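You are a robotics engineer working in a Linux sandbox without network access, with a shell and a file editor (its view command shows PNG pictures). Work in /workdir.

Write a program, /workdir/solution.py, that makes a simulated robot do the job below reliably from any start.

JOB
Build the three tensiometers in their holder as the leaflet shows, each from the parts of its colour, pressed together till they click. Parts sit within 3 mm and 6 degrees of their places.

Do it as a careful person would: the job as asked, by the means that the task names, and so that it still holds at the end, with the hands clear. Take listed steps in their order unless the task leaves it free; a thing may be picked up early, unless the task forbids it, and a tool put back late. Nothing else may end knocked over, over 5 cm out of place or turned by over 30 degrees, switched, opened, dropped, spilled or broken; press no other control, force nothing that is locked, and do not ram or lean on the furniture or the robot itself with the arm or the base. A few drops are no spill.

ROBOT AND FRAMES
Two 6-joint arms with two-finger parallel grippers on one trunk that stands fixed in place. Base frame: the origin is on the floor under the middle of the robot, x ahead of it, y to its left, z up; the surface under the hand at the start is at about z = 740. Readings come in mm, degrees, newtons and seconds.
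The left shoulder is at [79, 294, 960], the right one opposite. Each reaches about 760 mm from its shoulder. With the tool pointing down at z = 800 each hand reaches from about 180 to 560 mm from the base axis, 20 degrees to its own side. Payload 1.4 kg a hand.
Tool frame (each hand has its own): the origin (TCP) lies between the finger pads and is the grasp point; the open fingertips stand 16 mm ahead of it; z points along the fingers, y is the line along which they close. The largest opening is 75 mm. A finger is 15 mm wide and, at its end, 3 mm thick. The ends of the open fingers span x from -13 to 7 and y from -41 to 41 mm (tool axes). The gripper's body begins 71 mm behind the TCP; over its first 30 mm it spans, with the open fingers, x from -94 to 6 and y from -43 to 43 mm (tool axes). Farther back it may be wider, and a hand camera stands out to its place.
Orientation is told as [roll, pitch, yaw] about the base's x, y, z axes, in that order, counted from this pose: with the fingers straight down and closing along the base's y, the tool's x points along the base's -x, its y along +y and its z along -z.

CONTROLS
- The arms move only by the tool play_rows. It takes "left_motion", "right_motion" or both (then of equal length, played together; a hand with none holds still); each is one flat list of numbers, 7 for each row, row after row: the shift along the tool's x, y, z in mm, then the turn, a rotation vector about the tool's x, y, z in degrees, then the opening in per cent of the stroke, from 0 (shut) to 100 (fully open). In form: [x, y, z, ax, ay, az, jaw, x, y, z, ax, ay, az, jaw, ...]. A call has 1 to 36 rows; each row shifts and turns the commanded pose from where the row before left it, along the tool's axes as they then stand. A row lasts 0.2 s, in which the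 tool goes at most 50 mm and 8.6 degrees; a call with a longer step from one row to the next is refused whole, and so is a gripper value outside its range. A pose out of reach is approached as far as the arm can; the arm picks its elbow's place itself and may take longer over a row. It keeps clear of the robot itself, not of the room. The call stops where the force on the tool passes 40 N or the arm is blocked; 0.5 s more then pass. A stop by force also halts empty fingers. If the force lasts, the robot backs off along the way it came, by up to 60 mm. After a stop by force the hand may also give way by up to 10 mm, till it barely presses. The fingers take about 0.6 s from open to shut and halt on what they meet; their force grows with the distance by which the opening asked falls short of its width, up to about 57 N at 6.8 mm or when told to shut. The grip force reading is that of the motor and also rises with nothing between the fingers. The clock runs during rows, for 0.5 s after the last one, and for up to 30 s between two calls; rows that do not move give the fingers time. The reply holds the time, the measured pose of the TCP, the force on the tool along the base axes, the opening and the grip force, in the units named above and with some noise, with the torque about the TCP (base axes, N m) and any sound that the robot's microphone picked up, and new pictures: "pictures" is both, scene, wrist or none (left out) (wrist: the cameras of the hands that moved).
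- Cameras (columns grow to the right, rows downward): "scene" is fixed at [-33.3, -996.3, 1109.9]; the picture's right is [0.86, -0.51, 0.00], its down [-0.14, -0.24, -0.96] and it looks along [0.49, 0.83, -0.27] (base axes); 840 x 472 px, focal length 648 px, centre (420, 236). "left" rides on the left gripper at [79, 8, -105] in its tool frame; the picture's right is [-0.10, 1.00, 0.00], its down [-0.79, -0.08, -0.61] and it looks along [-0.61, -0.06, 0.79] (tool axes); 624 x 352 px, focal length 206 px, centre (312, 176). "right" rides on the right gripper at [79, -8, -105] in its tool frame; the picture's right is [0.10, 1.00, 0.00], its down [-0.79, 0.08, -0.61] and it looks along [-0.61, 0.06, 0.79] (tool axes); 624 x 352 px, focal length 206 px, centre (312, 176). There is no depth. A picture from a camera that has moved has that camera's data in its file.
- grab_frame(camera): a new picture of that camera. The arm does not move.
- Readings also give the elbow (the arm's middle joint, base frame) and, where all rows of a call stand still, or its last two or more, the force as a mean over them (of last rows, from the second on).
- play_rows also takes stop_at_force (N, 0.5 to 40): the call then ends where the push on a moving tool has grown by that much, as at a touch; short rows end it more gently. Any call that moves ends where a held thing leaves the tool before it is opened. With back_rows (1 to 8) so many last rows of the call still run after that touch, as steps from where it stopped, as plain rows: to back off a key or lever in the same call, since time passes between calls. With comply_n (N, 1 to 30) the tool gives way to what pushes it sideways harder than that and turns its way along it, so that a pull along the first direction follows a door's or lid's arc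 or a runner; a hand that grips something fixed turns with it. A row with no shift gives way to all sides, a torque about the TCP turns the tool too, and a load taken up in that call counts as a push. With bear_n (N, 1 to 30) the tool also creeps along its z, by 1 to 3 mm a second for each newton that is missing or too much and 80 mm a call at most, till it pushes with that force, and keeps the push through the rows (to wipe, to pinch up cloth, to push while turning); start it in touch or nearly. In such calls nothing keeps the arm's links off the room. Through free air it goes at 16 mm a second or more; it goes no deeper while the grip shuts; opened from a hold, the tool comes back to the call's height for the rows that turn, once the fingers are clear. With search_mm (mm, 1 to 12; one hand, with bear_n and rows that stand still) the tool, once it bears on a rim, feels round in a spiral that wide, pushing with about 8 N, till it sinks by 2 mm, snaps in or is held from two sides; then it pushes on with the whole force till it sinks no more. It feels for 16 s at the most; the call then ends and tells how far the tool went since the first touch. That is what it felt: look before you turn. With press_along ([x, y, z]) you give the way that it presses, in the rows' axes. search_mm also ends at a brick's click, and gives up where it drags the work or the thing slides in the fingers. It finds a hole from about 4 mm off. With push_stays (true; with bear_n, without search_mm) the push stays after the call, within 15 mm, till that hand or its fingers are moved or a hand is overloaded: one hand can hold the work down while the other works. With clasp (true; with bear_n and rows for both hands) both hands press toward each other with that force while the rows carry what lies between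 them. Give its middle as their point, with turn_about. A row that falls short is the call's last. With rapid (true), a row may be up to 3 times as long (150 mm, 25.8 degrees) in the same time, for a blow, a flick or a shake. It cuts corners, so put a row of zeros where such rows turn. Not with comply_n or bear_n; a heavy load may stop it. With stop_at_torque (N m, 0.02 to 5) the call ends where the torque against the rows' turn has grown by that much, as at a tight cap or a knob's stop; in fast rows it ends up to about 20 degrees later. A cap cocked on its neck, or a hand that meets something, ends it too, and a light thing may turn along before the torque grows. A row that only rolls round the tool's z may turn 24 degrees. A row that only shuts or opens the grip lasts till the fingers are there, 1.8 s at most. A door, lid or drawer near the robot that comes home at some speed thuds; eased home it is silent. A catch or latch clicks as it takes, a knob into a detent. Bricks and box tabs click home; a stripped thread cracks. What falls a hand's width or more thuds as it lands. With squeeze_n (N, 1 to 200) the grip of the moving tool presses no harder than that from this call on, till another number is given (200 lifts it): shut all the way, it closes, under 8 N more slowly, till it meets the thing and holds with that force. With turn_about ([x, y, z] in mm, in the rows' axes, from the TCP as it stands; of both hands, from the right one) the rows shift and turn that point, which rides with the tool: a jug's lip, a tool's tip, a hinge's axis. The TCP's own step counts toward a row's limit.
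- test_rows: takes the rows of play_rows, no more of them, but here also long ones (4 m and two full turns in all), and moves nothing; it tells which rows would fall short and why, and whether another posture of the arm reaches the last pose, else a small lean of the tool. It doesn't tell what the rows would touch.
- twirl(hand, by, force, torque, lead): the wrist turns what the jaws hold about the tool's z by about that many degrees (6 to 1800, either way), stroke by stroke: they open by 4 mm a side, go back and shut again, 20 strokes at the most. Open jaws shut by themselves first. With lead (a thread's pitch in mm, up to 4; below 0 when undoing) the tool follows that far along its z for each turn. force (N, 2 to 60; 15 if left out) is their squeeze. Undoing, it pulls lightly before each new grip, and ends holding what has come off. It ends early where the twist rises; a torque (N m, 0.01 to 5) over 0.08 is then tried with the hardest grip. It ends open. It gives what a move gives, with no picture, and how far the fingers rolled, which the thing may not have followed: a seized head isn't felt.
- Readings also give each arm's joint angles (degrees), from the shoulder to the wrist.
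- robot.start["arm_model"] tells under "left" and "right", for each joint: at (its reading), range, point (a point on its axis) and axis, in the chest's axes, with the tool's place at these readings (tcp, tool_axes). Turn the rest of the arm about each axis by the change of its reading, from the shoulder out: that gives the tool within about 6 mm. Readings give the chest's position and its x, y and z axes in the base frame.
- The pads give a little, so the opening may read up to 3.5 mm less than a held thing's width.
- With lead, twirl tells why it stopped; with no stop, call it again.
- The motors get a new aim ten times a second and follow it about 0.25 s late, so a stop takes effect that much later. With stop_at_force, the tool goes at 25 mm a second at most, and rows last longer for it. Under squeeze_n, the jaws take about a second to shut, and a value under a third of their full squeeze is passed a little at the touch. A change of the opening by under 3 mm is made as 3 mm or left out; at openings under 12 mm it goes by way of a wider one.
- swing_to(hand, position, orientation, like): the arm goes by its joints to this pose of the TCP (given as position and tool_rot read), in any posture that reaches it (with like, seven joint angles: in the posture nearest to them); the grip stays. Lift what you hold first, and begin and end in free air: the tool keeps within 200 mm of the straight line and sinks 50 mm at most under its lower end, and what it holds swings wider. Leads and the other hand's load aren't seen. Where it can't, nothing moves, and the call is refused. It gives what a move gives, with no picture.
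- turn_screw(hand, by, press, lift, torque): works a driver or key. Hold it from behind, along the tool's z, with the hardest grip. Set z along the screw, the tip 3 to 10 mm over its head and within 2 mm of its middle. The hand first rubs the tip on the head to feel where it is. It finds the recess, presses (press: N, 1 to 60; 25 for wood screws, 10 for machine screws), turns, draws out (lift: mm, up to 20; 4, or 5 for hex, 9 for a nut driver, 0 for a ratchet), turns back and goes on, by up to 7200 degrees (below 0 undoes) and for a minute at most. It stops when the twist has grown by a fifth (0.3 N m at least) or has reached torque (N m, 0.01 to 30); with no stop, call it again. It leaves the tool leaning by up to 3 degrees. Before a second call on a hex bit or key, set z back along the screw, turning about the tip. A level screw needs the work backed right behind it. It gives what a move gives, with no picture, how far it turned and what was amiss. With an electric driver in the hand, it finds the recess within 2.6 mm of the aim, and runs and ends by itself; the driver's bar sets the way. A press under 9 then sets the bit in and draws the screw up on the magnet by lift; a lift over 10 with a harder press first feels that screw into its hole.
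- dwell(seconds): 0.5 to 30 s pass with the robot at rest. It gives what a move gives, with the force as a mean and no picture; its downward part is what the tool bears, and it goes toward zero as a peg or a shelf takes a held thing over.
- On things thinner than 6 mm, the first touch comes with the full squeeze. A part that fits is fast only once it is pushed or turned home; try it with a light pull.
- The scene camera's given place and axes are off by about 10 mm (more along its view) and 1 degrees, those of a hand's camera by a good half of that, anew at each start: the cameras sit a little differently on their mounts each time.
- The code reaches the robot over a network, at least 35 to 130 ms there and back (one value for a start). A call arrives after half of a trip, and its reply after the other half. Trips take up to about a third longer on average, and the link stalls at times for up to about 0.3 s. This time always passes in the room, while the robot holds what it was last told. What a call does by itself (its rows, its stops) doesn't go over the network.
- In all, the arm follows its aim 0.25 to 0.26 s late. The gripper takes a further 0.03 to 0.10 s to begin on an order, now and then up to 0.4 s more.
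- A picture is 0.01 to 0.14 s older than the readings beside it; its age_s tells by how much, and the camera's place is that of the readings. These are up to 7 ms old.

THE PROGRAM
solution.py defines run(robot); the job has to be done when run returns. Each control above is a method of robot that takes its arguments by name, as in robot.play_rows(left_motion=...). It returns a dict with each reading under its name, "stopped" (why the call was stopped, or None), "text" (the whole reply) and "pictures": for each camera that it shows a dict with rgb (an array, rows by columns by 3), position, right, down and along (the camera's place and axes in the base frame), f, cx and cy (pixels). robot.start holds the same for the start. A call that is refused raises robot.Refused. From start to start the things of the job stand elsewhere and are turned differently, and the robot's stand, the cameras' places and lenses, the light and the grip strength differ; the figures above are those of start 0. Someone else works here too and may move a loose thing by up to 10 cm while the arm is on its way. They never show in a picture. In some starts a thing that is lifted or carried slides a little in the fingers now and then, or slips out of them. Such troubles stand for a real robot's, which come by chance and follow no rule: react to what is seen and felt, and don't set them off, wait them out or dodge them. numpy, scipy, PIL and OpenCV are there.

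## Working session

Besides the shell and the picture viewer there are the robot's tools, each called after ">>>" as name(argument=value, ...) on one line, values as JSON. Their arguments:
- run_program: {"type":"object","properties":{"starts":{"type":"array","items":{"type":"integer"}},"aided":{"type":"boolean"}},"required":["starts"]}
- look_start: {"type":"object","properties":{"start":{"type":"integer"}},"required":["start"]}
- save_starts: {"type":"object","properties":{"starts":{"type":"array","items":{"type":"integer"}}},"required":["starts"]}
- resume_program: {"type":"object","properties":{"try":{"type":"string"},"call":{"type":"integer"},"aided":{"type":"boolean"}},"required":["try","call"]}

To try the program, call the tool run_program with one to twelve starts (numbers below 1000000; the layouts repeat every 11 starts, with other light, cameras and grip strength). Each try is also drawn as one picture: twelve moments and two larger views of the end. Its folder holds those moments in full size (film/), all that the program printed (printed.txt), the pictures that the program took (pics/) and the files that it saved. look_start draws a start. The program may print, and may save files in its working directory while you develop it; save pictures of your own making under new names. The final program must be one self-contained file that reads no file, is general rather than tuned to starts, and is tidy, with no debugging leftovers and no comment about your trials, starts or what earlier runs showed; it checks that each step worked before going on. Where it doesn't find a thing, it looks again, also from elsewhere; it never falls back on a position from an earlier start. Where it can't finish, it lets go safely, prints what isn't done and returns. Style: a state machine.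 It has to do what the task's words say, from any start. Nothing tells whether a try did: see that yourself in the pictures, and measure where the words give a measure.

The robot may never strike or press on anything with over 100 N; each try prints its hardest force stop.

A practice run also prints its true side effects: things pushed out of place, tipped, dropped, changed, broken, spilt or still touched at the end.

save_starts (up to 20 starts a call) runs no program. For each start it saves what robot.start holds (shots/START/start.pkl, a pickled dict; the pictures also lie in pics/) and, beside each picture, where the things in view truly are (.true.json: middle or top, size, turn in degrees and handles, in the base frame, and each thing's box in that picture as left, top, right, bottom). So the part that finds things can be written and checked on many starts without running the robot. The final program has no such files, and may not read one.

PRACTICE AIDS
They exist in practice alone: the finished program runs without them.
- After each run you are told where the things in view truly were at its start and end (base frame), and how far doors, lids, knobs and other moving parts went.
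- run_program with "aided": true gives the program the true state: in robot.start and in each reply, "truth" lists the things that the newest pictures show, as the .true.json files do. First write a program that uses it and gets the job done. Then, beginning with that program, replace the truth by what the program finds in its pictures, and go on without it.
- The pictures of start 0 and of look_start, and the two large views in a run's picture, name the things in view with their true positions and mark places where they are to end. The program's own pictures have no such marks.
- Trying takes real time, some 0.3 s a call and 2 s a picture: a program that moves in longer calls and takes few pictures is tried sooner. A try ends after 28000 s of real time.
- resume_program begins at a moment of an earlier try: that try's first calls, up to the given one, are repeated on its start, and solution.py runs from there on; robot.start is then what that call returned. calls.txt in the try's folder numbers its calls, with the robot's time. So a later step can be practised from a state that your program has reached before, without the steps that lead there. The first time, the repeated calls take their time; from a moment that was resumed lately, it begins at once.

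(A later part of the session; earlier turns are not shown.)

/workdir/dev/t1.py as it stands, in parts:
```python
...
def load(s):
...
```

```bash
cd /workdir && sed -n 148,300p runs/018_start3/printed.txt | cut -c1-170
```

```text
[201 301s r253] approach drip collar at [319. 113. 746.] t0 right lean 38 h13 cost 0.4 open 56 -> STACK
   look 37 target [68 68] c [319.2 113.  745.6] t0.1
   look 38 target [70 70] c [319.  113.4 745.7] t0.3
[208 316s r264] grasp 
   look 39 load 0.86 d [ 0.3 -0.5  0.6 -1.3] lean 36
[211 322s r270] carry w 38.8
[212 325s r273] line_up 
   look 40 target [108 122] c [510.5 -12.8 819.7] t0.3 load 0.93 d [ 0.3 -0.7  0.7 -1.2] lean 36
   look 41 target [113 124] c [510.7 -13.  819.7] t0.7 load 0.93 d [ 0.3 -0.6  0.7 -1.2] lean 36
[219 332s r281] enter 
      push 47.0 0N h 47.2 [-0.4 -0.5  0.  -0.1  0.2  0.1] [2. 2. 0.]  
      push 42.2 0N h 43.0 [-0.1 -0.   0.  -0.1  0.1  0. ] [-1. -0.  2.]  
      push 38.0 0N h 39.5 [ 0.3 -0.2  0.  -0.   0.1  0.1] [2. 1. 2.]  
      push 34.5 0N h 38.7 [ 2.5  1.5 -0.1  0.3 -0.5  0. ] [ 0. -0.  3.]  
      push 33.7 2N h 38.1 [ 3.8  2.8 -0.3  0.9 -1.3  0.1] [3. 2. 4.]  
      push 33.1 4N h 37.4 [ 3.3  2.7 -0.2  0.8 -1.2 -0.1] [-2. -1.  5.]  
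      push 32.4 6N h 36.8 [ 3.1  2.6 -0.2  0.7 -1.1 -0.1] [2. 1. 7.]  
      push 36.8 0N h 39.5 [ 1.8  1.6 -0.1  0.3 -0.5 -0.1] [3. 2. 2.]  
      push 57.0 0N h 56.8 [ 0.   0.1  0.  -0.2  0.1 -0.1] [-3. -1. -1.]  
[228 342s r291] line_up 
   look 42 target [113 123] c [510.3 -13.1 819.7] t0.6 load 0.99 d [ 0.7 -0.7  0.3 -0.9] lean 37
   look 43 target [110 123] c [510.3 -13.2 819.6] t0.8 load 0.99 d [ 0.7 -0.7  0.3 -1. ] lean 37
[230 345s r295] enter 
      push 47.0 0N h 46.6 [-0.7 -0.8  0.   0.1  0.1  0. ] [-2. -1.  1.]  
      push 41.6 0N h 43.1 [-0.9 -1.1  0.   0.2  0.1  0.1] [ 0. -1.  2.]  
      push 38.1 0N h 39.5 [-0.3 -0.8 -0.   0.3 -0.1  0.1] [0. 0. 2.]  
      push 34.5 0N h 39.0 [ 2.6  1.1 -0.2  0.8 -0.8  0.1] [1. 1. 3.]  
      push 34.0 2N h 38.0 [ 3.   2.1 -0.2  0.8 -0.9  0.2] [-5. -2.  3.]  
      push 33.0 4N h 37.5 [ 3.2  1.7 -0.2  0.8 -0.8  0.1] [-1. -1.  6.]  
      push 32.5 6N h 37.0 [ 3.2  2.1 -0.2  0.9 -1.1  0.2] [ 1.  0. 10.]  
      push 37.0 0N h 39.1 [ 2.6  0.9 -0.2  0.5 -0.8  0.1] [-2. -1. -0.]  
      push 57.0 0N h 55.7 [ 0.1 -0.6  0.  -0.   0.   0.1] [ 0.  1. -1.]  
[239 354s r306] line_up 
   look 44 target [108 123] c [510.4 -13.2 819.6] t0.9 load 0.97 d [ 0.7 -0.7  0.3 -1.2] lean 36
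   look 45 target [109 120] c [510.5 -13.2 819.5] t1.0 load 0.97 d [ 0.7 -0.8  0.3 -1.2] lean 36
[247 362s r315] enter 
      push 47.0 0N h 48.0 [-0.1 -0.1 -0.   0.1 -0.1  0.1] [5. 3. 2.]  
      push 43.0 0N h 44.1 [-0.7 -0.3  0.   0.1  0.   0.1] [0. 1. 1.]  
      push 39.1 0N h 41.0 [-0.5  0.  -0.   0.1 -0.1  0.1] [1. 0. 1.]  
      push 36.0 0N h 39.2 [ 2.4  1.3 -0.2  0.6 -0.7  0.1] [2. 1. 2.]  
      push 34.2 0N h 38.8 [ 3.5  1.8 -0.2  0.8 -1.   0. ] [2. 2. 3.]  
      push 33.8 2N h 38.3 [ 3.5  2.3 -0.2  0.8 -0.9  0.2] [1. 1. 5.]  
      push 33.3 4N h 37.5 [ 3.3  2.7 -0.2  0.7 -0.8  0.1] [-4. -2.  5.]  
      push 32.5 6N h 37.0 [ 3.5  2.3 -0.2  0.7 -0.8  0.1] [-3. -2.  6.]  
      push 37.0 0N h 39.4 [ 3.2  2.1 -0.2  0.8 -0.6 -0.2] [-1. -1. -1.]  
      push 57.0 0N h 55.7 [ 0.1  0.3  0.   0.2  0.2 -0.1] [ 0.  0. -1.]  
[257 373s r327] line_up 
   look 46 target [110 123] c [510.4 -13.2 819.5] t0.8 load 0.97 d [ 0.6 -0.8  0.3 -1.7] lean 36
   look 47 target [109 122] c [510.5 -13.3 819.4] t0.8 load 0.97 d [ 0.6 -0.8  0.4 -1.8] lean 36
[263 379s r334] enter 
      push 47.0 0N h 47.7 [ 0.4  0.5 -0.  -0.1  0.   0.1] [ 1. -0.  1.]  
      push 42.7 0N h 43.9 [-0.1  0.7  0.  -0.1 -0.   0.1] [ 0. -0.  1.]  
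      push 38.9 0N h 40.2 [ 0.1  0.5  0.  -0.1 -0.   0.1] [-1. -0.  1.]  
      push 35.2 0N h 37.9 [ 1.2  1.6 -0.1  0.1 -0.3  0.2] [1. 0. 2.]  
      push 32.9 0N h 34.5 [ 0.1  0.6 -0.  -0.  -0.1  0.2] [ 0. -0.  0.]  
      push 29.5 0N h 31.1 [-0.4  0.5 -0.  -0.1 -0.1  0.1] [ 1. -0.  0.]  
      push 6.1 0N h 7.8 [ 0.1  0.8  0.  -0.1 -0.   0.1] [1. 0. 2.]  
      push 1.0 0N h 2.8 [ 0.2  0.1  0.  -0.1 -0.   0. ] [-0. -0.  0.]  
[271 388s r344] leave 
   look 48 target [69 85] c [510.  -13.6 819.4] t0.1
   check 65/67 [-0.2 -0.  -1.7] 2.2
[274 392s r347] choose 
[274 392s r347] approach drip collar at [360. -72. 746.] t0 left lean 45 h13 cost 0.4 open 56 -> STACK
   look 49 target [65 65] c [360.4 -72.5 745.7] t0.1
   look 50 target [68 68] c [360.6 -72.9 745.7] t0.3
[281 406s r355] grasp 
setback: the fingers did not meet the drip collar as expected
[283 412s r359] recover 
   look 51
[286 416s r362] choose 
[286 416s r362] search ['drip collar']
   look 52
[289 424s r367] choose 
[289 424s r368] approach drip collar at [375. -86. 746.] t0 left lean 45 h13 cost 0.4 open 56 -> STACK
   look 53 target [66 66] c [374.9 -87.  745.5] t0.1
   look 54 target [68 68] c [375.1 -87.1 745.5] t0.4
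[295 438s r376] grasp 
setback: stopped in row 3 (left hand): the held thing left the tool; the commanded pose is now the measured one
[297 441s r378] recover 
   look 55
[301 446s r382] choose 
[301 446s r382] search ['drip collar']
[301 446s r383] choose 
[301 446s r383] approach drip collar at [376. -88. 746.] t0 right lean 38 h13 cost 0.4 open 56 -> STACK
   look 56 target [67 67] c [376.  -87.9 745.5] t0.1
   look 57 target [70 70] c [376.1 -87.6 745.4] t0.3
[307 460s r391] grasp 
   look 58 load 0.77 d [ 0.5 -0.9  0.7 -1.4] lean 36
[310 465s r397] carry w 38.5
[311 468s r400] line_up 
   look 59 target [87 97] c [ 511.1 -107.4  839.6] t0.3 load 0.87 d [ 0.6 -0.7  0.8 -1.1] lean 36
   look 60 target [102 118] c [ 510.8 -107.5  839.6] t0.1 load 0.91 d [ 0.6 -0.6  0.9 -1.3] lean 36
[316 474s r406] enter 
      push 87.0 0N h 88.7 [ 0.1 -0.2  0.  -0.1 -0.  -0. ] [0. 0. 1.]  
      push 83.7 0N h 84.4 [-0.2  0.2  0.  -0.1  0.1  0. ] [-5. -2. -1.]  
      push 79.4 0N h 80.5 [ 0.3 -0.4  0.   0.3  0.1  0. ] [-0. -0.  1.]  
      push 75.5 0N h 79.4 [ 2.9  1.3 -0.1  0.5 -0.8  0. ] [0. 0. 3.]  
      push 74.4 2N h 78.9 [ 3.8  0.5 -0.2  0.6 -1.  -0.1] [2. 1. 5.]  
      push 73.9 4N h 78.4 [ 4.   1.1 -0.2  0.5 -1.2 -0.1] [3. 1. 7.]  
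      push 73.4 6N h 77.9 [ 4.2  1.1 -0.2  0.2 -0.9 -0.1] [-2. -0.  6.]  
      push 77.9 0N h 79.0 [ 2.7  0.7 -0.1  0.5 -0.7  0.1] [2. 0. 0.]  
      push 97.0 0N h 96.1 [ 0.5 -0.5 -0.   0.2 -0.   0.1] [-0. -0. -4.]  
[325 484s r418] line_up 
   look 61 target [ 99 119] c [ 510.4 -108.   839.6] t0.3 load 1.00 d [ 0.9 -0.7  0.5 -1.1] lean 36
   look 62 target [106 118] c [ 510.5 -108.   839.6] t0.2 load 1.00 d [ 1.  -0.7  0.5 -1.1] lean 36
[329 488s r424] enter 
      push 87.0 0N h 88.3 [ 0.2  0.1 -0.   0.  -0.2  0. ] [ 0. -1. -0.]  
      push 83.3 0N h 84.7 [ 0.5 -0.2 -0.  -0.  -0.3 -0.1] [ 0. -0.  1.]  
      push 79.7 0N h 80.0 [ 0.4  0.3 -0.  -0.  -0.3 -0.1] [3. 1. 1.]  
      push 75.0 0N h 79.2 [ 3.4  1.1 -0.2  0.3 -1.2  0. ] [-0.  1.  3.]  
      push 74.2 2N h 78.7 [ 4.5  1.7 -0.2  0.4 -1.2  0. ] [-3.  0.  4.]  
      push 73.7 4N h 78.0 [ 5.   1.5 -0.2  0.4 -1.3  0. ] [-5. -2.  4.]  
      push 73.0 6N h 77.7 [ 5.5  2.5 -0.2  0.6 -1.6 -0. ] [2. 1. 8.]  
      push 77.7 0N h 79.5 [ 2.6  0.2 -0.1  0.2 -0.6 -0.1] [7. 3. 2.]  
      push 97.0 0N h 96.2 [ 1.4  0.1 -0.  -0.  -0.3 -0.1] [ 0. -0. -2.]  
[338 497s r434] line_up 
   look 63 target [104 116] c [ 510.2 -108.2  839.5] t0.4 load 1.00 d [ 0.9 -0.8  0.6 -1.4] lean 36
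   look 64 target [106 119] c [ 510.3 -108.1  839.5] t0.2 load 1.00 d [ 0.9 -0.7  0.6 -1.3] lean 36
[343 503s r440] enter 
      push 87.0 0N h 87.3 [-0.6 -0.2 -0.   0.1 -0.1  0. ] [0. 0. 2.]  
      push 82.3 0N h 83.0 [-0.4 -0.2 -0.   0.1 -0.1 -0.1] [-1. -0.  2.]  
      push 78.0 0N h 79.6 [ 0.5  0.1 -0.   0.2 -0.2 -0. ] [-0.  0.  1.]  
      push 74.6 0N h 78.9 [ 4.   1.3 -0.2  0.6 -1.1 -0.1] [0. 0. 3.]  
      push 73.9 2N h 78.5 [ 5.1  1.7 -0.2  0.7 -1.5 -0.1] [2. 1. 4.]  
      push 73.5 4N h 77.9 [ 5.5  1.6 -0.2  0.5 -1.5 -0.2] [-4. -2.  3.]  
      push 72.9 6N h 77.0 [ 5.5  2.2 -0.2  0.4 -1.5 -0.2] [-4. -2.  5.]  
      push 77.0 0N h 77.8 [ 3.   0.9 -0.1  0.4 -0.9 -0.2] [-1. -1. -1.]  
      push 97.0 0N h 94.9 [-0.   0.1 -0.   0.2 -0.1 -0.1] [-0.  0. -2.]  
[352 512s r451] line_up 
   look 65 target [107 119] c [ 510.  -108.2  839.4] t0.5 load 1.00 d [ 0.9 -0.7  0.6 -1.5] lean 36
   look 66 target [102 116] c [ 510.5 -108.   839.4] t0.1 load 0.98 d [ 1.  -0.8  0.6 -1.6] lean 36
[357 517s r457] enter 
      push 87.0 0N h 88.0 [ 0.2 -0.6 -0.   0.1  0.  -0.1] [-0.  0.  1.]  
      push 83.0 0N h 83.8 [-0.7 -0.6 -0.   0.1  0.   0. ] [ 1. -0.  1.]  
      push 78.8 0N h 79.8 [ 0.4 -0.5 -0.   0.1  0.  -0.1] [-0. -0.  1.]  
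      push 74.8 0N h 79.5 [ 3.5  0.9 -0.2  0.5 -1.  -0.1] [1. 1. 3.]  
      push 74.5 2N h 78.6 [ 4.1  1.4 -0.2  0.6 -1.1 -0. ] [-6. -2.  2.]  
      push 73.6 4N h 78.4 [ 5.4  1.2 -0.3  0.7 -1.7 -0.1] [-0. -0.  5.]  
      push 73.4 6N h 77.6 [ 5.3  1.4 -0.2  0.5 -1.6 -0.1] [-4. -1.  7.]  
      push 77.6 0N h 79.8 [ 3.8  1.1 -0.2  0.5 -1.2 -0. ] [ 2. -1. -0.]  
      push 97.0 0N h 95.7 [ 0.  -0.3 -0.   0.1 -0.2  0. ] [ 1. -0. -2.]  
[366 527s r467] put_back 
[367 528s r469] carry w 41.1
[368 532s r473] set_down 
   look 67 load 0.98 d [ 0.9 -0.7  0.5 -1.8] lean 36
   look 68 target [70 72] c [336.9 -59.2 745.4] t0.1
[374 540s r481] choose 
[374 540s r481] approach drip collar at [337. -59. 745.] t0 left lean 45 h13 cost 0.4 open 56 -> STACK
   look 69 target [65 65] c [336.8 -59.8 745.5] t0.2
   look 70 target [68 68] c [337.3 -60.2 745.5] t0.5
[380 553s r490] grasp 
setback: stopped in row 3 (left hand): the held thing left the tool; the commanded pose is now the measured one
[382 556s r493] recover 
```

```bash
cd /workdir && sed -n 300,395p runs/018_start3/printed.txt | grep -v '^      push' | cut -c1-170; sed -n 440,470p runs/018_start3/printed.txt | cut -c1-170; cat dev/sheet.py; python -c "
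import sys;sys.path.insert(0,'dev')
import cv2,numpy as np
ims=[cv2.imread('runs/018_start3/L%03d.jpg'%k)[60:560,300:950] for k in (39,41,50,54,58,67)]
cv2.imwrite('v/a.png',np.vstack([np.hstack(ims[:3]),np.hstack(ims[3:])]))
"
```

```text
[382 556s r493] recover 
   look 71
[386 562s r497] choose 
[386 562s r497] search ['drip collar']
[386 562s r498] choose 
[386 562s r498] approach drip collar at [336. -60. 746.] t0 right lean 38 h13 cost 0.4 open 56 -> STACK
   look 72 target [67 67] c [336.  -59.1 745.5] t0.1
   look 73 target [70 70] c [336.5 -58.9 745.5] t0.4
[392 575s r507] grasp 
   look 74 load 1.00 d [ 0.9 -0.8  0.9 -1.4] lean 36
[395 580s r512] carry w 38.6
[396 584s r516] line_up 
   look 75 target [81 93] c [ 510.7 -108.1  839.6] t0.2 load 1.00 d [ 1.  -0.8  1.1 -1. ] lean 36
   look 76 target [109 120] c [ 510.2 -108.3  839.6] t0.2 load 1.00 d [ 1.  -0.9  1.1 -1.2] lean 36
[403 591s r525] enter 
[413 602s r538] line_up 
   look 77 target [106 117] c [ 510.2 -108.1  839.6] t0.1 load 0.96 d [ 1.4 -0.7  0.7 -0.6] lean 37
   look 78 target [106 118] c [ 510.3 -108.1  839.5] t0.1 load 0.96 d [ 1.4 -0.7  0.7 -0.6] lean 37
[415 604s r542] enter 
[425 614s r554] line_up 
   look 79 target [106 117] c [ 510.2 -108.2  839.5] t0.2 load 0.96 d [ 1.4 -0.8  0.7 -1. ] lean 36
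   look 80 target [109 118] c [ 510.5 -108.   839.5] t0.2 load 0.96 d [ 1.4 -0.7  0.7 -1. ] lean 36
[428 618s r559] enter 
[437 627s r570] line_up 
   look 81 target [106 120] c [ 510.3 -108.1  839.4] t0.3 load 0.94 d [ 1.3 -0.7  0.7 -1.2] lean 36
   look 82 target [107 117] c [ 510.5 -108.   839.4] t0.3 load 0.96 d [ 1.3 -0.7  0.8 -1.3] lean 36
[444 634s r579] enter 
[454 645s r591] put_back 
[455 646s r594] carry w 40.3
[456 650s r597] set_down 
   look 83 load 0.94 d [ 1.3 -0.6  0.7 -1.7] lean 36
   look 84 target [69 71] c [336.  -61.1 745.4] t0.1
[462 658s r606] choose 
[462 658s r606] approach drip collar at [336. -61. 745.] t0 left lean 45 h13 cost 0.4 open 56 -> STACK
   look 85 target [65 65] c [336.  -61.9 745.6] t0.1
   look 86 target [68 68] c [336.4 -61.9 745.5] t0.4
[468 671s r614] grasp 
   look 87 load 0.86 d [ 2.4  0.   1.2 -2.2] lean 43
[471 676s r619] carry w 38.3
[472 679s r623] line_up 
   look 88 target [67 79] c [ 511.1 -108.1  839.6] t0.4 load 0.99 d [ 2.6 -0.1  1.3 -1.4] lean 44
   look 89 target [ 88 105] c [ 510.8 -107.7  839.6] t0.4 load 0.99 d [ 2.6 -0.1  1.3 -1.6] lean 44
[480 688s r634] enter 
setback: stopped in row 2 (left hand): the held thing left the tool; the commanded pose is now the measured one
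[483 692s r637] recover 
   HEARD thud
   HEARD thud, thud
   look 90
[487 697s r644] choose 
[487 697s r644] search ['drip collar']
   look 91
   look 92
   look 93
   look 94
   look 137
[586 1019s r934] choose 
[586 1019s r934] approach drip collar at [ 407. -273.  745.] t0 left lean 45 h13 cost 0.5 open 56 -> STACK
   look 138 target [65 65] c [ 407.  -273.4  745.4] t0.1
   look 139 target [59 69] c [ 407.1 -273.6  745.4] t0.3
[594 1035s r944] grasp 
   look 140 load 0.94 d [ 0.7 -0.4  0.5 -0.4] lean 45
[597 1040s r949] carry w 38.8
[598 1043s r952] line_up 
   look 141 target [66 83] c [ 510.9 -108.   839.6] t0.3 load 0.95 d [ 0.6 -0.6  0.6 -0.6] lean 44
   look 142 target [82 99] c [ 510.8 -108.1  839.6] t0.3 load 0.97 d [ 0.6 -0.6  0.5 -0.5] lean 45
[605 1050s r960] enter 
      push 87.0 0N h 88.5 [ 0.2  0.2  0.   0.2 -0.   0.1] [ 2. -1.  1.]  
      push 83.5 0N h 84.0 [0.6 0.2 0.  0.2 0.1 0.1] [ 1. -1.  1.]  
      push 79.0 0N h 79.8 [ 0.9 -0.2 -0.   0.1 -0.1  0.1] [ 3. -2.  2.]  
      push 74.8 0N h 76.0 [ 0.5 -0.2  0.   0.2 -0.   0. ] [ 1. -1.  2.]  
      push 71.0 0N h 70.4 [-0.1  0.3  0.1  0.3  0.2  0. ] [ 3. -2.  1.]  
      push 45.4 0N h 46.9 [ 0.6 -0.3  0.   0.2  0.   0. ] [ 1. -0.  1.]  
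      push 21.9 0N h 24.1 [ 0.3 -0.   0.   0.2  0.   0.1] [1. 0. 1.]  
      push 11.0 0N h 13.1 [ 0.9 -0.2  0.   0.2  0.   0.1] [-1.  1.  1.]  
[613 1060s r970] leave 
   look 143 target [ 88 103] c [ 511.  -108.   839.6] t0.3
   check 60/65 [ 0.4 -0.8 -0.9] 0.4
[616 1064s r974] choose 
[616 1064s r974] abandon 
[616 1064s r974] choose 
[616 1064s r975] approach green tube at [ 311. -365.  752.] t90 right lean 60 h39 cost 3.9 open 33 -> STACK
   look 144 target [89 96] c [ 311.2 -365.3  752.4] t89.6
   look 145 target [117 130] c [ 311.3 -365.1  752.4] t89.6
[623 1079s r983] grasp 
   look 146 load 1.00 d [ 0.6 -0.2 -0.6  1.5] lean 61
import sys,pickle,numpy as np,cv2
def sheet(ims,out,cols=3,scale=1.0,labels=None):
    ims=[cv2.resize(i,None,fx=scale,fy=scale,interpolation=cv2.INTER_CUBIC if scale>1 else cv2.INTER_AREA) if scale!=1 else i.copy() for i in ims]
    H=max(i.shape[0] for i in ims);W=max(i.shape[1] for i in ims)
    S=np.zeros((H*((len(ims)+cols-1)//cols),W*cols,3),np.uint8)
    for n,i in enumerate(ims):
        i=np.ascontiguousarray(i)
        if labels is not None: cv2.putText(i,str(labels[n]),(4,16),0,0.55,(255,255,0),2)
        S[n//cols*H:n//cols*H+i.shape[0],n%cols*W:n%cols*W+i.shape[1]]=i
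    cv2.imwrite(out,S[...,::-1])
def pics(run):
    L=pickle.load(open(f'/workdir/runs/{run}/log.pkl','rb'));out=[]
    for n,(name,k,r,c) in enumerate(L):
        for cam,p in r.get('pictures',{}).items(): out.append((n,cam,p,r))
    return out
```

View /workdir/v/a.png

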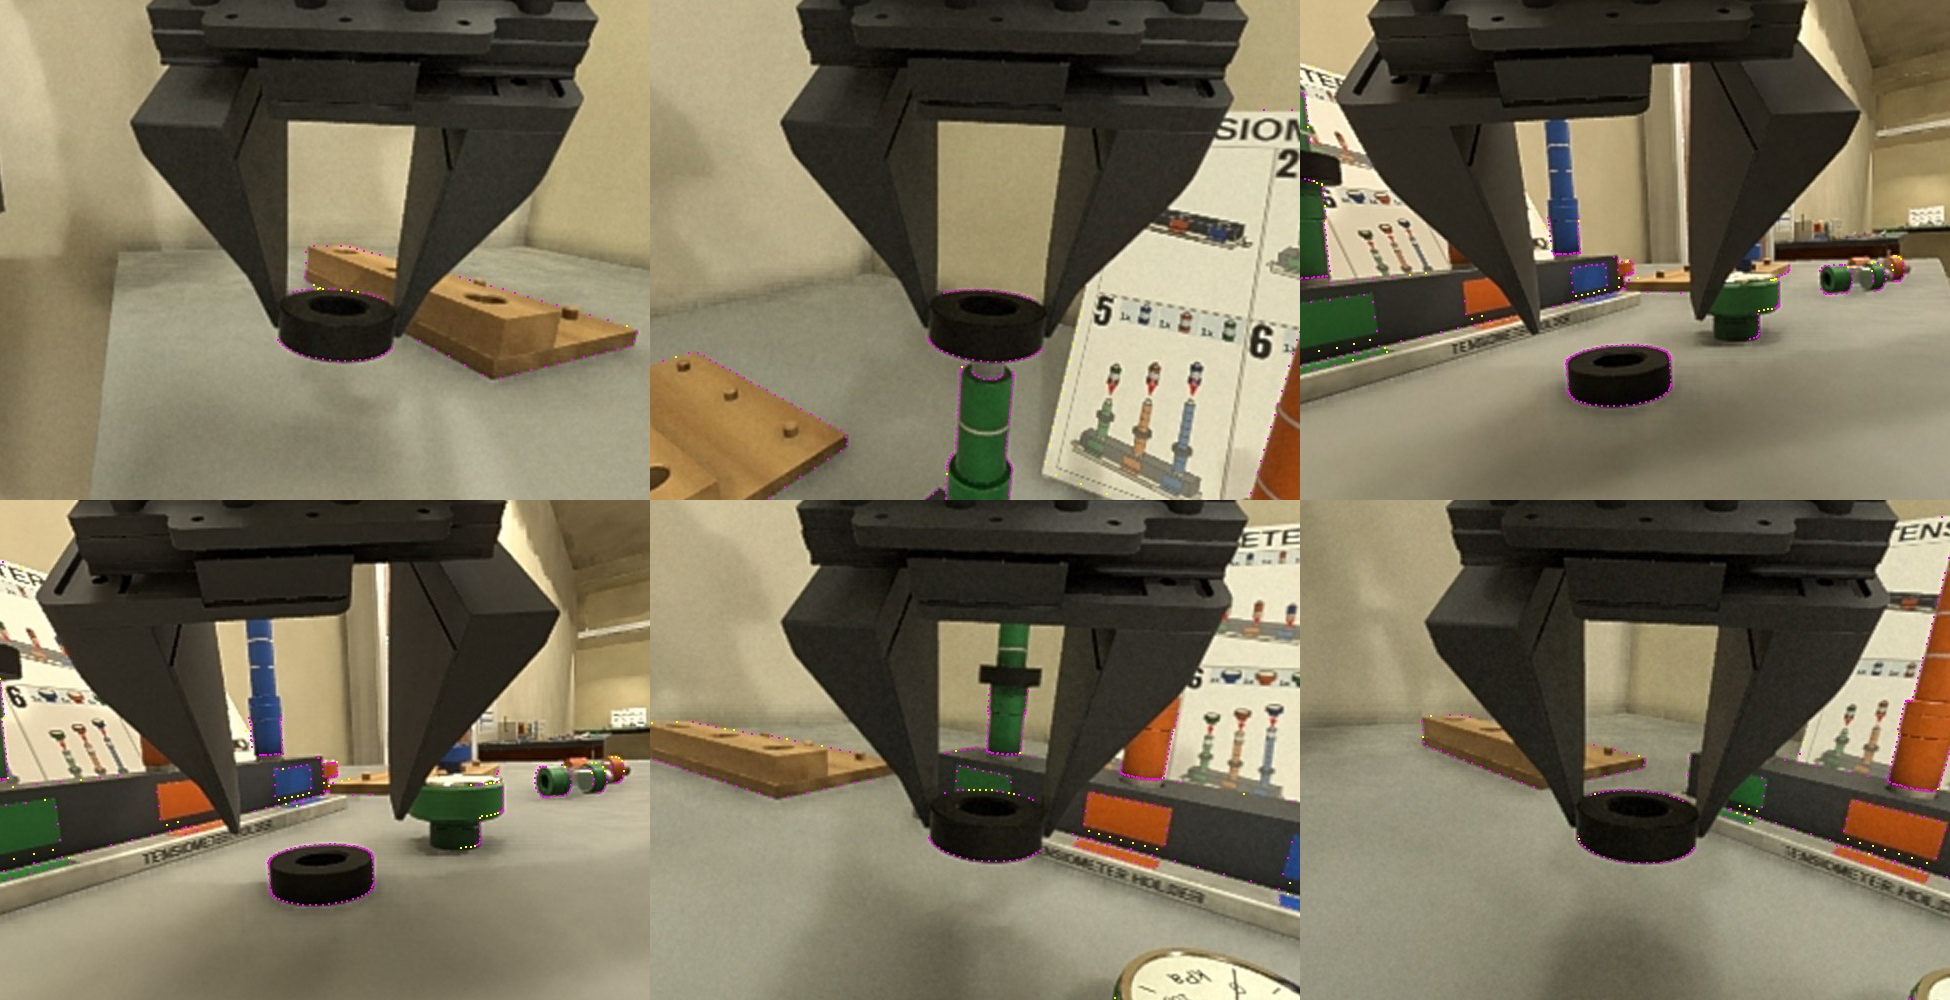

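```bash
cd /workdir && ls shots/3/pics; python -c "
import json
d=json.load(open('shots/3/pics/000_scene.true.json'))
print(json.dumps(d)[:1500])
"; ls runs/018_start3/*.pkl | tr '\n' ' '; cat src/c_vision.py
```

```text
000_left.json
000_left.png
000_left.true.json
000_right.json
000_right.png
000_right.true.json
000_scene.json
000_scene.png
000_scene.true.json
{"time_s": 0.0, "things": [{"name": "ceramic cup", "centre": [345.0, 353.0, 778.0], "size": [24.0, 24.0, 76.0], "yaw": 119.0, "tilt": 0, "foot_top_z": [740.0, 816.0], "box": [159, 251, 187, 273]}, {"name": "drip collar", "centre": [324.0, 111.0, 746.0], "size": [42.0, 42.0, 12.0], "yaw": -93.0, "tilt": 0, "foot_top_z": [740.0, 752.0], "box": [309, 276, 336, 302]}, {"name": "ceramic cup", "centre": [484.0, 236.0, 790.0], "size": [24.0, 24.0, 76.0], "yaw": 36.0, "tilt": 0, "foot_top_z": [752.0, 828.0], "box": [243, 171, 265, 196]}, {"name": "drip collar", "centre": [364.0, -73.0, 746.0], "size": [42.0, 42.0, 12.0], "yaw": -48.0, "tilt": 0, "foot_top_z": [740.0, 752.0], "box": [423, 259, 448, 285]}, {"name": "ceramic cup", "centre": [473.0, -153.0, 790.0], "size": [24.0, 24.0, 76.0], "yaw": -166.0, "tilt": 0, "foot_top_z": [752.0, 828.0], "box": [480, 191, 498, 217]}, {"name": "drip collar", "centre": [410.0, -274.0, 746.0], "size": [42.0, 42.0, 12.0], "yaw": 68.0, "tilt": 0, "foot_top_z": [740.0, 752.0], "box": [544, 240, 571, 266]}, {"name": "shaft", "centre": [423.0, -23.0, 751.0], "size": [26.0, 26.0, 70.0], "yaw": 155.0, "tilt": 94, "foot_top_z": [734.0, 769.0], "box": [387, 228, 430, 246]}, {"name": "sight tube", "centre": [314.0, -366.0, 753.0], "size": [26.0, 26.0, 56.0], "yaw": -142.0, "tilt": 90, "foot_top_z": [740.0, 766.0], "box": [598, 294, 629, 329]}, {"name": "vacuum gauge", "centre": [352.0, -170.0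, 757.0], "size": [48.0, 48.0, 34.0], "yaw": 142.0, "tilt": 0, "fo
runs/018_start3/ck_0032.pkl runs/018_start3/ck_0068.pkl runs/018_start3/ck_0091.pkl runs/018_start3/ck_0112.pkl runs/018_start3/ck_0140.pkl runs/018_start3/ck_0172.pkl runs/018_start3/ck_0201.pkl runs/018_start3/ck_0274.pkl runs/018_start3/ck_0286.pkl runs/018_start3/ck_0289.pkl runs/018_start3/ck_0301.pkl runs/018_start3/ck_0374.pkl runs/018_start3/ck_0386.pkl runs/018_start3/ck_0462.pkl runs/018_start3/ck_0487.pkl runs/018_start3/ck_0535.pkl runs/018_start3/ck_0586.pkl runs/018_start3/ck_0616.pkl runs/018_start3/ck_0647.pkl runs/018_start3/ck_0676.pkl runs/018_start3/ck_0703.pkl runs/018_start3/ck_0734.pkl from b_bodies import *  #DEV


# ---------------------------------------------------------------- pictures and edge fitting

class View:
    """One picture with its camera pose and maps that tell which surface each pixel may show."""

    def __init__(self, picture, rig, opening, other_arm, light):
        self.rig, self.opening, self.other_arm = rig, opening, other_arm
        self.rgb = picture["rgb"].astype(np.float32)
        self.f, self.c = picture["f"], np.array([picture["cx"], picture["cy"]]) - 0.5
        u, _, vt = np.linalg.svd(np.c_[picture["right"], picture["down"], picture["along"]])
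        self.given = pose(picture["position"], u @ vt)
        self.height, self.width = self.rgb.shape[:2]
        self.hidden = np.zeros((self.height, self.width), np.uint8)
        self.play = np.zeros(6)
        self.light, self.maps = light, {}
        self.depth = self.surface = None
        self.place()
        self.mask()
        self.classify()

    def place(self):
        self.T = self.rig.camera(self, self.rig.values, self.play)

    @property
    def eye(self):
        return self.T[:3, 3]

    def project(self, points):
        P = (points - self.eye) @ self.T[:3, :3]
        return self.c + self.f * P[..., :2] / np.maximum(P[..., 2:], 1e-3), P[..., 2]

    def rays(self, uv):
        return np.c_[(uv - self.c) / self.f, np.ones(len(uv))] @ self.T[:3, :3].T

    def on_plane(self, uv, z):
        rays = self.rays(np.atleast_2d(uv))
        return self.eye + rays * (z - self.eye[2]) / np.minimum(rays[:, 2:], -1e-3)

    def shows(self, uv, border=3):
        ok = ((uv > border) & (uv < [self.width - 1 - border, self.height - 1 - border])).all(-1)
        i = np.rint(uv[ok]).astype(int)
        ok[ok] = self.hidden[i[:, 1], i[:, 0]] == 0
        return ok

    def hide(self, points, pad):
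        """Masks the convex hull of some points."""
        uv, depth = self.project(points)
        if (depth > 1).sum() >= 3:
            hull = cv2.convexHull(np.rint(np.clip(uv[depth > 1], -4000, 4000)).astype(np.int32))
            cv2.fillConvexPoly(self.hidden, hull, 1)
            cv2.polylines(self.hidden, [hull], True, 1, 2 * pad + 1)

    def mask(self):
        """Hides the pixels that show the robot itself."""
        tool, opening = self.T @ inverse(self.rig.mount()), self.opening
        self.hidden[:] = 0
        self.hide_spheres(*self.other_arm)
        self.hide(carry(tool, PALM), 3)
        for side in (1, -1):
            self.hide(carry(tool, finger_points(FINGER_TIP, side, opening)), 2)
            self.hide(carry(tool, finger_points(FINGER_ROOT, side, opening)), 3)
        bar = grid([9, -5], [-opening / 2 - 20, max(opening / 2, 38 - opening / 2)], [-57, -70])
        self.hide(carry(tool, bar * [1, -SIDE[self.rig.hand], 1]), 3)

    def classify(self):
        """Takes the bare bench as neutral grey and works out the surface maps."""
        uv, depth = self.project(grid(np.arange(330, 660, 8), np.arange(-520, 360, 8), [TABLE]))
        i = np.rint(uv[self.shows(uv) & (depth > 0)]).astype(int)
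        seen = self.rgb[i[:, 1], i[:, 0]]
        if len(seen) > 300 or self.light is None:
            tint = np.log((seen[:, [0, 2]] + 4) / (seen[:, 1:2] + 4))
            grey = (np.abs(tint - [0.07, -0.19]) < 0.22).all(1) & (seen[:, 1] > 0.6 * np.percentile(seen[:, 1], 75))
            if grey.sum() > 0.4 * len(seen) or self.light is None:
                self.light = np.median(seen[grey] if grey.any() else seen, 0)
        r, g, b = np.moveaxis(np.log(self.rgb * (128 / self.light) + 8), 2, 0)
        red, blue = r - g, b - g
        bright = np.log(self.rgb.mean(2) * (128 / self.light.mean()) + 8) - np.float32(np.log(136))
        lit = ramp(np.maximum(np.maximum(r, g), b), 3.3, 3.7)
        tint = np.maximum(np.abs(red), 0.6 * np.abs(blue))
        self.maps = {GREEN: ramp(np.minimum(-red, 0.1 - blue), 0.16, 0.4) * lit,
                     ORANGE: ramp(red, 0.41, 0.57) * lit,
                     BLUE: ramp(np.minimum(blue, (blue - red) / 1.7), 0.24, 0.44) * lit,
                     BLACK: ramp(bright, -0.6, -0.95) * ramp(tint, 0.4, 0.25),
                     WHITE: ramp(bright, 0.0, 0.25) * ramp(tint, 0.25, 0.15),
                     WOOD: ramp(red, 0.1, 0.18) * ramp(red, 0.55, 0.43) * ramp(blue, -0.15, -0.27) * lit,
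                     OTHER: ramp(tint, 0.14, 0.08) * ramp(np.abs(bright + 0.1), 0.55, 0.4),
                     DARK: -bright / 0.55}

    def hide_spheres(self, centres, radii):
        uv, depth = self.project(centres)
        for centre, d, radius in zip(uv, depth, radii):
            off = norm(centre - self.c) / self.f
            if d > 0.6 * radius and off < 4:
                size = self.f * radius / d * np.hypot(1, off)
                cv2.circle(self.hidden, tuple(int(c) for c in centre), int(size), 1, -1)

    def render(self, body, pad=0, clip=True):
        """The window (left, top, right, bottom) that a body covers, with its depth and surface there."""
        uv, depth = self.project(body.outline())
        size = np.array([self.width, self.height])
        low, high = np.floor(uv.min(0)).astype(int) - pad, np.ceil(uv.max(0)).astype(int) + pad + 1
        if depth.max() < 20 or (high <= 0).any() or (low >= size).any() or (not clip and depth.min() < 40):
            return None
        if clip:
            low, high = np.maximum(low, 0), np.minimum(high, size)
        pixels = grid(np.arange(low[1], high[1]), np.arange(low[0], high[0]))[:, ::-1]
        depth, surface = body.cast(self.eye, self.rays(pixels))
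        return (*low, *high), depth.reshape((high - low)[::-1]), surface.reshape((high - low)[::-1])

    def paint(self, bodies, afresh=False):
        """Keeps a record of which pixels the known bodies account for."""
        if afresh:
            self.depth = np.full(self.hidden.shape, 1e5, np.float32)
            self.surface = np.zeros(self.hidden.shape, np.uint8)
        for (x0, y0, x1, y1), depth, surface in filter(None, map(self.render, bodies)):
            nearer = depth < self.depth[y0:y1, x0:x1]
            self.depth[y0:y1, x0:x1][nearer] = depth[nearer]
            self.surface[y0:y1, x0:x1][nearer] = surface[nearer]

    def telling(self, colour):
        """The pixels that can tell of a new thing of this colour."""
        alike = (DARK, HOLE, BLACK, PAPER) if colour == BLACK else (colour, PAPER)
        taken = cv2.dilate(np.isin(self.surface, alike).astype(np.uint8), np.ones((5, 5), np.uint8))
        return ((taken | self.hidden) == 0).astype(np.float32)

    def read_at(self, image, points, behind=6.0):
        """A map's values at some points of the room, and which of these points are in sight."""
        uv, depth = self.project(points)
        seen = self.shows(uv) & (depth > 20)
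        x, y = np.rint(np.where(seen[:, None], uv, 0)).astype(int).T
        seen &= self.depth[y, x] > depth - behind
        return image[y, x] * seen, seen

    def sample(self, image, uv):
        uv = uv.astype(np.float32)
        return cv2.remap(image, uv[..., 0], uv[..., 1], cv2.INTER_LINEAR, borderMode=cv2.BORDER_REPLICATE)

    def locate(self, uv, normals, surfaces, reach):
        """Seeks along each normal where the surface ends; gives offsets in pixels and which were found."""
        d = np.arange(-reach - 2.5, reach + 2.6, 0.5)
        lines = uv[:, None] + d[:, None] * normals[:, None]
        values = np.zeros(lines.shape[:2])
        for surface in np.unique(surfaces):
            image = self.maps[DARK if surface in (BLACK, HOLE, PAPER) else surface]
            values[surfaces == surface] = self.sample(image, lines[surfaces == surface]) * (-1.5 if surface == PAPER else 1)
        total = np.cumsum(np.c_[np.zeros(len(values)), values], 1)
        j = np.arange(5, len(d) - 5)
        gain = (total[:, j] - total[:, j - 5] - total[:, j + 6] + total[:, j + 1]) / 5
        gain = np.minimum(gain, 0.8 + 0.2 * gain)
        best = (gain - 0.15 * (d[j] / reach) ** 2).argmax(1)
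        offset, found = d[j][best], gain[np.arange(len(best)), best] > 0.35
        across = np.arange(-2.5, 2.6, 0.5)
        for _ in range(2):
            strip = self.sample(self.rgb, uv[:, None] + (offset[:, None] + across)[..., None] * normals[:, None])
            outer = strip[:, -2:].mean(1)
            jump = strip[:, :2].mean(1) - outer
            contrast = (jump * jump).sum(1) + 1e-6
            share = ((strip - outer[:, None]) * jump[:, None]).sum(2) / contrast[:, None]
            offset = offset + np.clip(0.5 * (share[:, 2:-2] - 0.5).sum(1), -1.2, 1.2)
        return offset, found & (contrast > 150) & self.shows(uv + offset[:, None] * normals)

    def normals(self, points, directions):
        uv = self.project(points)[0]
        t = unit(self.project(points + 0.2 * directions)[0] - uv)
        return np.c_[-t[:, 1], t[:, 0]]

    def in_front(self, body, things):
        """Those things that may stand in the line of sight to a body."""
        to_body = body.centre - self.eye
        near = []
        for thing in things:
            to_thing = thing.centre - self.eye
            spread = np.degrees(np.arcsin(min(body.size / norm(to_body), 1)) + np.arcsin(min(thing.size / norm(to_thing), 1)))
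            if thing is not body and norm(to_thing) - thing.size < norm(to_body) + body.size \
                    and angle(to_body, to_thing) < spread:
                near.append(thing)
        return near


class Sighting:
    """Points on a body's edges and the places in a picture where those edges were found."""

    NOISE, BIAS, SHIFT, ENOUGH = 0.3, 0.18, 0.08, 20

    def __init__(self, view, body, points, uv, normals, surfaces, reach):
        offset, found = view.locate(uv, normals, surfaces, reach)
        self.view, self.body, self.expected, self.surfaces = view, body, len(points), surfaces[found]
        self.points, self.normals = points[found], normals[found]
        self.uv = (uv + offset[:, None] * normals)[found]

    @classmethod
    def of(cls, view, body, things, reach):
        centre, depth = view.project(body.centre)
        if depth < 20 or (np.abs(centre - view.c) > view.c + 2.5 * view.f * body.size / depth).any():
            return None
        local = carry(inverse(body.T), view.eye)
        points, directions, surfaces = map(np.concatenate, zip(*body.edges(local, 2.5 * depth / view.f)))
        world = carry(body.T, points)
        uv, depth = view.project(world)
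        ok = view.shows(uv) & (depth > 25)
        if ok.sum() < 5:
            return None
        points, uv, depth, surfaces = points[ok], uv[ok], depth[ok], surfaces[ok]
        n = view.normals(world[ok], directions[ok] @ body.T[:3, :3].T)
        probes = np.vstack([uv + k * n for k in (0, -0.3, 0.3, -2, 2)])
        t, met = cast_all([body] + view.in_front(body, things), view.eye, view.rays(probes))
        t, met = t.reshape(5, -1), met.reshape(5, -1)
        inner = met == surfaces
        dark = np.isin(met[1:3], (BLACK, HOLE, DARK)).all(0) & (surfaces == DARK)
        marked = np.isin(met[1:3], tuple(COLOURS)).any(0) & (surfaces == DARK)
        ok = ((np.maximum(t[1], t[2]) > depth - 2.5) & (t[0] > depth - 4) & (np.abs(t[1:3] - depth).min(0) < 8)
              & (inner[1] != inner[2]) & (inner[1] == inner[3]) & (inner[2] == inner[4]) & ~dark & ~marked)
        if ok.sum() < 5:
            return None
        n[inner[2]] *= -1
        return cls(view, body, points[ok], uv[ok], n[ok], surfaces[ok], reach)

    def errors(self):
        return ((self.view.project(carry(self.body.T, self.points))[0] - self.uv) * self.normals).sum(1)

    def agreeing(self):
        return int((np.abs(self.errors()) < 1.0).sum())

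    def equations(self, centre, reach):
        """Normal equations for a shift of the body and a turn of it about the centre."""
        view, n = self.view, self.normals
        world = carry(self.body.T, self.points)
        P = (world - view.eye) @ view.T[:3, :3]
        slope = np.c_[n, -(n * P[:, :2]).sum(1) / P[:, 2]] * (view.f / P[:, 2:]) @ view.T[:3, :3].T
        J = np.c_[slope, np.radians(np.cross(world - centre, slope)), np.ones(len(n)), n]
        r = self.errors()
        scale = self.NOISE + 0.3 * max(reach - 2, 0)
        w = 1 / (scale ** 2 + 0.6 * r ** 2) / max(1.0, len(r) / self.ENOUGH / (1 + self.body.size // 100 * 2))
        H, g = J.T @ (J * w[:, None]), J.T @ (r * w)
        K = H[:6, 6:] @ np.linalg.inv(H[6:, 6:] + np.diag(np.array([self.BIAS, self.SHIFT, self.SHIFT]) ** -2))
        return H[:6, :6] - K @ H[6:, :6], g[:6] - K @ g[6:]


def fit_body(body, views, covariance, reaches, things=()):
    """Fits one body to pictures whose camera poses are known; gives (agreeing, expected, covariance)."""
    prior, moved, seen = np.linalg.inv(covariance), np.zeros(6), []
    H = prior
    for reach in reaches:
        seen = [s for s in (Sighting.of(v, body, things, reach) for v in views) if s]
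        for _ in range(2):
            terms = [s.equations(body.centre, reach) for s in seen]
            H = prior + sum(t[0] for t in terms)
            step = -np.linalg.solve(H, prior @ moved + sum(t[1] for t in terms))
            body.move(step)
            moved += step
    return sum(s.agreeing() for s in seen), sum(s.expected for s in seen), np.linalg.inv(H)


def spread(shift, turn, frame=np.eye(3)):
    """A pose covariance from standard deviations along and about the axes of a frame."""
    C = np.zeros((6, 6))
    C[:3, :3] = frame @ np.diag(np.broadcast_to(shift, 3) ** 2.0) @ frame.T
    C[3:, 3:] = frame @ np.diag(np.broadcast_to(turn, 3) ** 2.0) @ frame.T
    return C


def fit_mount(rig, views):
    """Finds how a hand's camera sits on it from the outline of the fingers; gives values and covariance."""
    rows = [(*line_samples(*finger_points([a, b], side, views[0].opening), 2.5, DARK), np.full(1, side * outward))
            for side in (1, -1) for a, b, outward in FINGER_EDGES]
    points, directions, surfaces = (np.concatenate([r[k] for r in rows]) for k in range(3))
    outward = np.concatenate([np.repeat(r[3], len(r[0])) for r in rows])
    sigma = rig.SPREAD[rig.MOUNT]
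    fingers, best = Body(None), (-1, None, None)

    def sight(view, reach):
        view.T = np.eye(4)
        world = carry(fingers.T, points)
        n = view.normals(world, directions @ fingers.T[:3, :3].T)
        n *= np.sign(np.where(outward == 0, -n[:, 1], n[:, 0] * outward))[:, None]
        return Sighting(view, fingers, points, view.project(world)[0], n, surfaces, reach)

    for start in grid([-5, 0, 5], [-6, 0, 6], [-9, 0, 9]):
        values = np.r_[start, 0, 0, 0]
        for reach in (8, 5, 3, 2, 2):
            fingers.T = inverse(rig.given_mount @ pose(values[:3], rotation(values[3:])))
            seen = [sight(v, reach) for v in views]
            terms = [s.equations(np.zeros(3), reach) for s in seen]
            H = np.diag(sigma ** -2) + sum(t[0] for t in terms) / len(views)
            values = values - np.linalg.solve(H, values / sigma ** 2 - sum(t[1] for t in terms) / len(views))
        share = sum(s.agreeing() for s in seen) / sum(s.expected for s in seen)
        if share > best[0]:
            best = (share, values, np.linalg.inv(H))
    return best[1:]


class Estimator:
    """Joint Gaussian estimate of the rigs' errors and of the poses of the bodies on the bench."""

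    def __init__(self, rigs):
        self.items, self.P = [], np.zeros((0, 0))
        for rig in rigs:
            self.put(rig, np.diag(rig.SPREAD ** 2))

    @property
    def bodies(self):
        return [item for item in self.items if isinstance(item, Body)]

    def span(self, item):
        sizes = [6 if isinstance(i, Body) else len(i.values) for i in self.items]
        k = self.items.index(item)
        return np.arange(sum(sizes[:k]), sum(sizes[:k + 1]))

    def drop(self, item):
        if item in self.items:
            gone = self.span(item)
            self.P = np.delete(np.delete(self.P, gone, 0), gone, 1)
            self.items.remove(item)

    def put(self, item, covariance):
        self.drop(item)
        self.items.append(item)
        n = len(self.P)
        self.P = np.pad(self.P, (0, len(covariance)))
        self.P[n:, n:] = covariance

    def loosen(self, item, covariance):
        self.P[np.ix_(self.span(item), self.span(item))] += covariance

    def update(self, views, reaches, things=(), commit=True, matches=None):
        """Adjusts everything to some pictures; gives each body's (agreeing, expected) edge counts."""
        n = len(self.P)
        prior = np.diag(np.concatenate([np.zeros(n)] + [v.rig.PLAY ** -2 for v in views]))
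        prior[:n, :n] = np.linalg.inv(self.P)
        spans = {item: self.span(item) for item in self.items}
        moved, H, seen = np.concatenate([np.zeros(n)] + [v.play for v in views]), prior, []
        for reach in reaches:
            seen = matches or [[s for s in (Sighting.of(v, b, [*self.bodies, *things], reach) for b in self.bodies) if s]
                               for v in views]
            for _ in range(2):
                H, g = prior.copy(), prior @ moved
                for k, view in enumerate(views):
                    self.gather(view, seen[k], reach, spans, n + 6 * k + np.arange(6), H, g)
                step = -np.linalg.solve(H, g)
                moved += step
                for item, span in spans.items():
                    item.move(step[span])
                for k, view in enumerate(views):
                    view.play = moved[n + 6 * k:n + 6 * k + 6].copy()
                    view.place()
        if commit:
            self.P = np.linalg.inv(H)[:n, :n]
            self.P = (self.P + self.P.T) / 2
        counts = {}
        for s in itertools.chain(*seen):
            counts[s.body] = counts.get(s.body, 0) + np.array([s.agreeing(), s.expected])
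        return counts

    @staticmethod
    def gather(view, sightings, reach, spans, play_span, H, g):
        rig, m = view.rig, len(view.rig.values)
        probe = 1e-3 * np.eye(m + 6)
        camera = difference(rig.camera(view, rig.values + probe[:, :m], view.play + probe[:, m:]), view.T).T / 1e-3
        for s in sightings:
            if (len(s.points) if reach > 2 else s.agreeing()) < 0.45 * s.expected:
                continue
            Hs, gs = s.equations(s.body.centre, reach)
            J = -camera
            J[:3] += np.radians(np.cross(J[3:].T, s.body.centre - view.eye)).T
            J = np.c_[J, np.eye(6)]
            span = np.r_[spans[rig], play_span, spans[s.body]]
            H[np.ix_(span, span)] += J.T @ Hs @ J
            g[span] += J.T @ gs
```

```bash
cd /workdir && ls runs/018_start3 | grep -v -E '^L|ck_'; sed -n '305,312p' runs/018_start3/calls.txt | cut -c1-400; ls runs; ls runs/018_start3/pics | sed -n 1,8p; cat dev/bot.py | head -70
```

```text
calls.txt
film
film.png
pics
printed.txt
solution.py
305 457.4 s play_rows
306 458.4 s play_rows
307 460.2 s play_rows
308 462.7 s play_rows
309 464.4 s play_rows
310 465.4 s play_rows
311 468.3 s play_rows
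312 469.2 s play_rows
002_start1
003_start0
004_start3
005_start3
006_start0
008_start3
009_start3
010_start3
011_start3
012_start3
013_start3
014_start3
015_start0
015_start1
015_start10
015_start2
015_start3
015_start4
015_start5
015_start6
015_start7
015_start8
015_start9
016_start3
017_start3
018_start3
043_right.json
043_right.png
047_left.json
047_left.png
049_left.json
049_left.png
055_left.json
055_left.png
import pickle, time, numpy as np
from kin import *
np.set_printoptions(precision=2, suppress=True, linewidth=170)
class Bot:
    def __init__(s, robot):
        s.r = robot; s.last = robot.start; s.log = [('start', {}, robot.start, None)]
        s.cmd = {h: s.read(h) for h in SIDE}; s.jaw = {h: 100.0 if s.last[h+'_width']>70 else 0.0 for h in SIDE}
    def read(s, h, r=None):
        r = r or s.last
        return pose(r[h + '_position'], rpy2R(r[h + '_tool_rot']))
    def call(s, name, **k):
        t = time.time(); r = getattr(s.r, name)(**k)
        if 'left_position' in r: s.last = r
        s.log.append((name, k, {**s.last, **r}, {h: s.cmd[h].copy() for h in SIDE})); s.dt = time.time() - t
        return r
    def save(s): pickle.dump(s.log, open('log.pkl', 'wb'))
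    def rows(s, h, Ts, still=0, **k):
        rows = []; C = s.cmd[h]
        for T in Ts:
            D = np.linalg.inv(C) @ T; rows.append([*D[:3, 3], *np.degrees(logr(D[:3, :3])), s.jaw[h]]); C = T
        rows += [[0] * 6 + [s.jaw[h]]] * still
        s.cmd[h] = C
        for i in range(0, len(rows), 36):
            kk = dict(k)
            if i + 36 < len(rows): kk.pop('pictures', None)
            r = s.call('play_rows', **{h + '_motion': [float(x) for x in np.ravel(rows[i:i + 36])]}, **kk)
            if r['stopped']: print('STOPPED', r['stopped']); break
        return r
    def line(s, h, T, step=40, astep=7, **k):
        C = s.cmd[h]; w = logr(C[:3, :3].T @ T[:3, :3]); d = T[:3, 3] - C[:3, 3]
        n = max(1, int(np.ceil(max(np.linalg.norm(d) / step, np.degrees(np.linalg.norm(w)) / astep))))
        return s.rows(h, [pose(C[:3, 3] + d * i / n, C[:3, :3] @ rv(w * i / n)) for i in range(1, n + 1)], **k)
    def shift(s, h, d, **k):
        T = s.cmd[h].copy(); T[:3, 3] += d; return s.line(h, T, **k)
    def grip(s, h, jaw, **k):
        s.jaw[h] = float(jaw); return s.rows(h, [], still=k.pop('still', 1), **k)
    def err(s, h, T=None):
        T = s.cmd[h] if T is None else T; M = s.read(h)
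        return np.r_[M[:3, 3] - T[:3, 3], np.degrees(logr(M[:3, :3] @ T[:3, :3].T))]
    def show(s, h, tag=''):
        qc = ik(h, s.cmd[h]); q = ik(h, s.read(h))
        print(tag, 't%.1f' % s.last['clock'], s.read(h)[:3, 3], 'err', s.err(h), 'dq', None if qc is None or q is None else q - qc, 'F', s.last[h + '_contact_force'], 'w', s.last[h + '_width'], 'dt%.1f' % s.dt)
```

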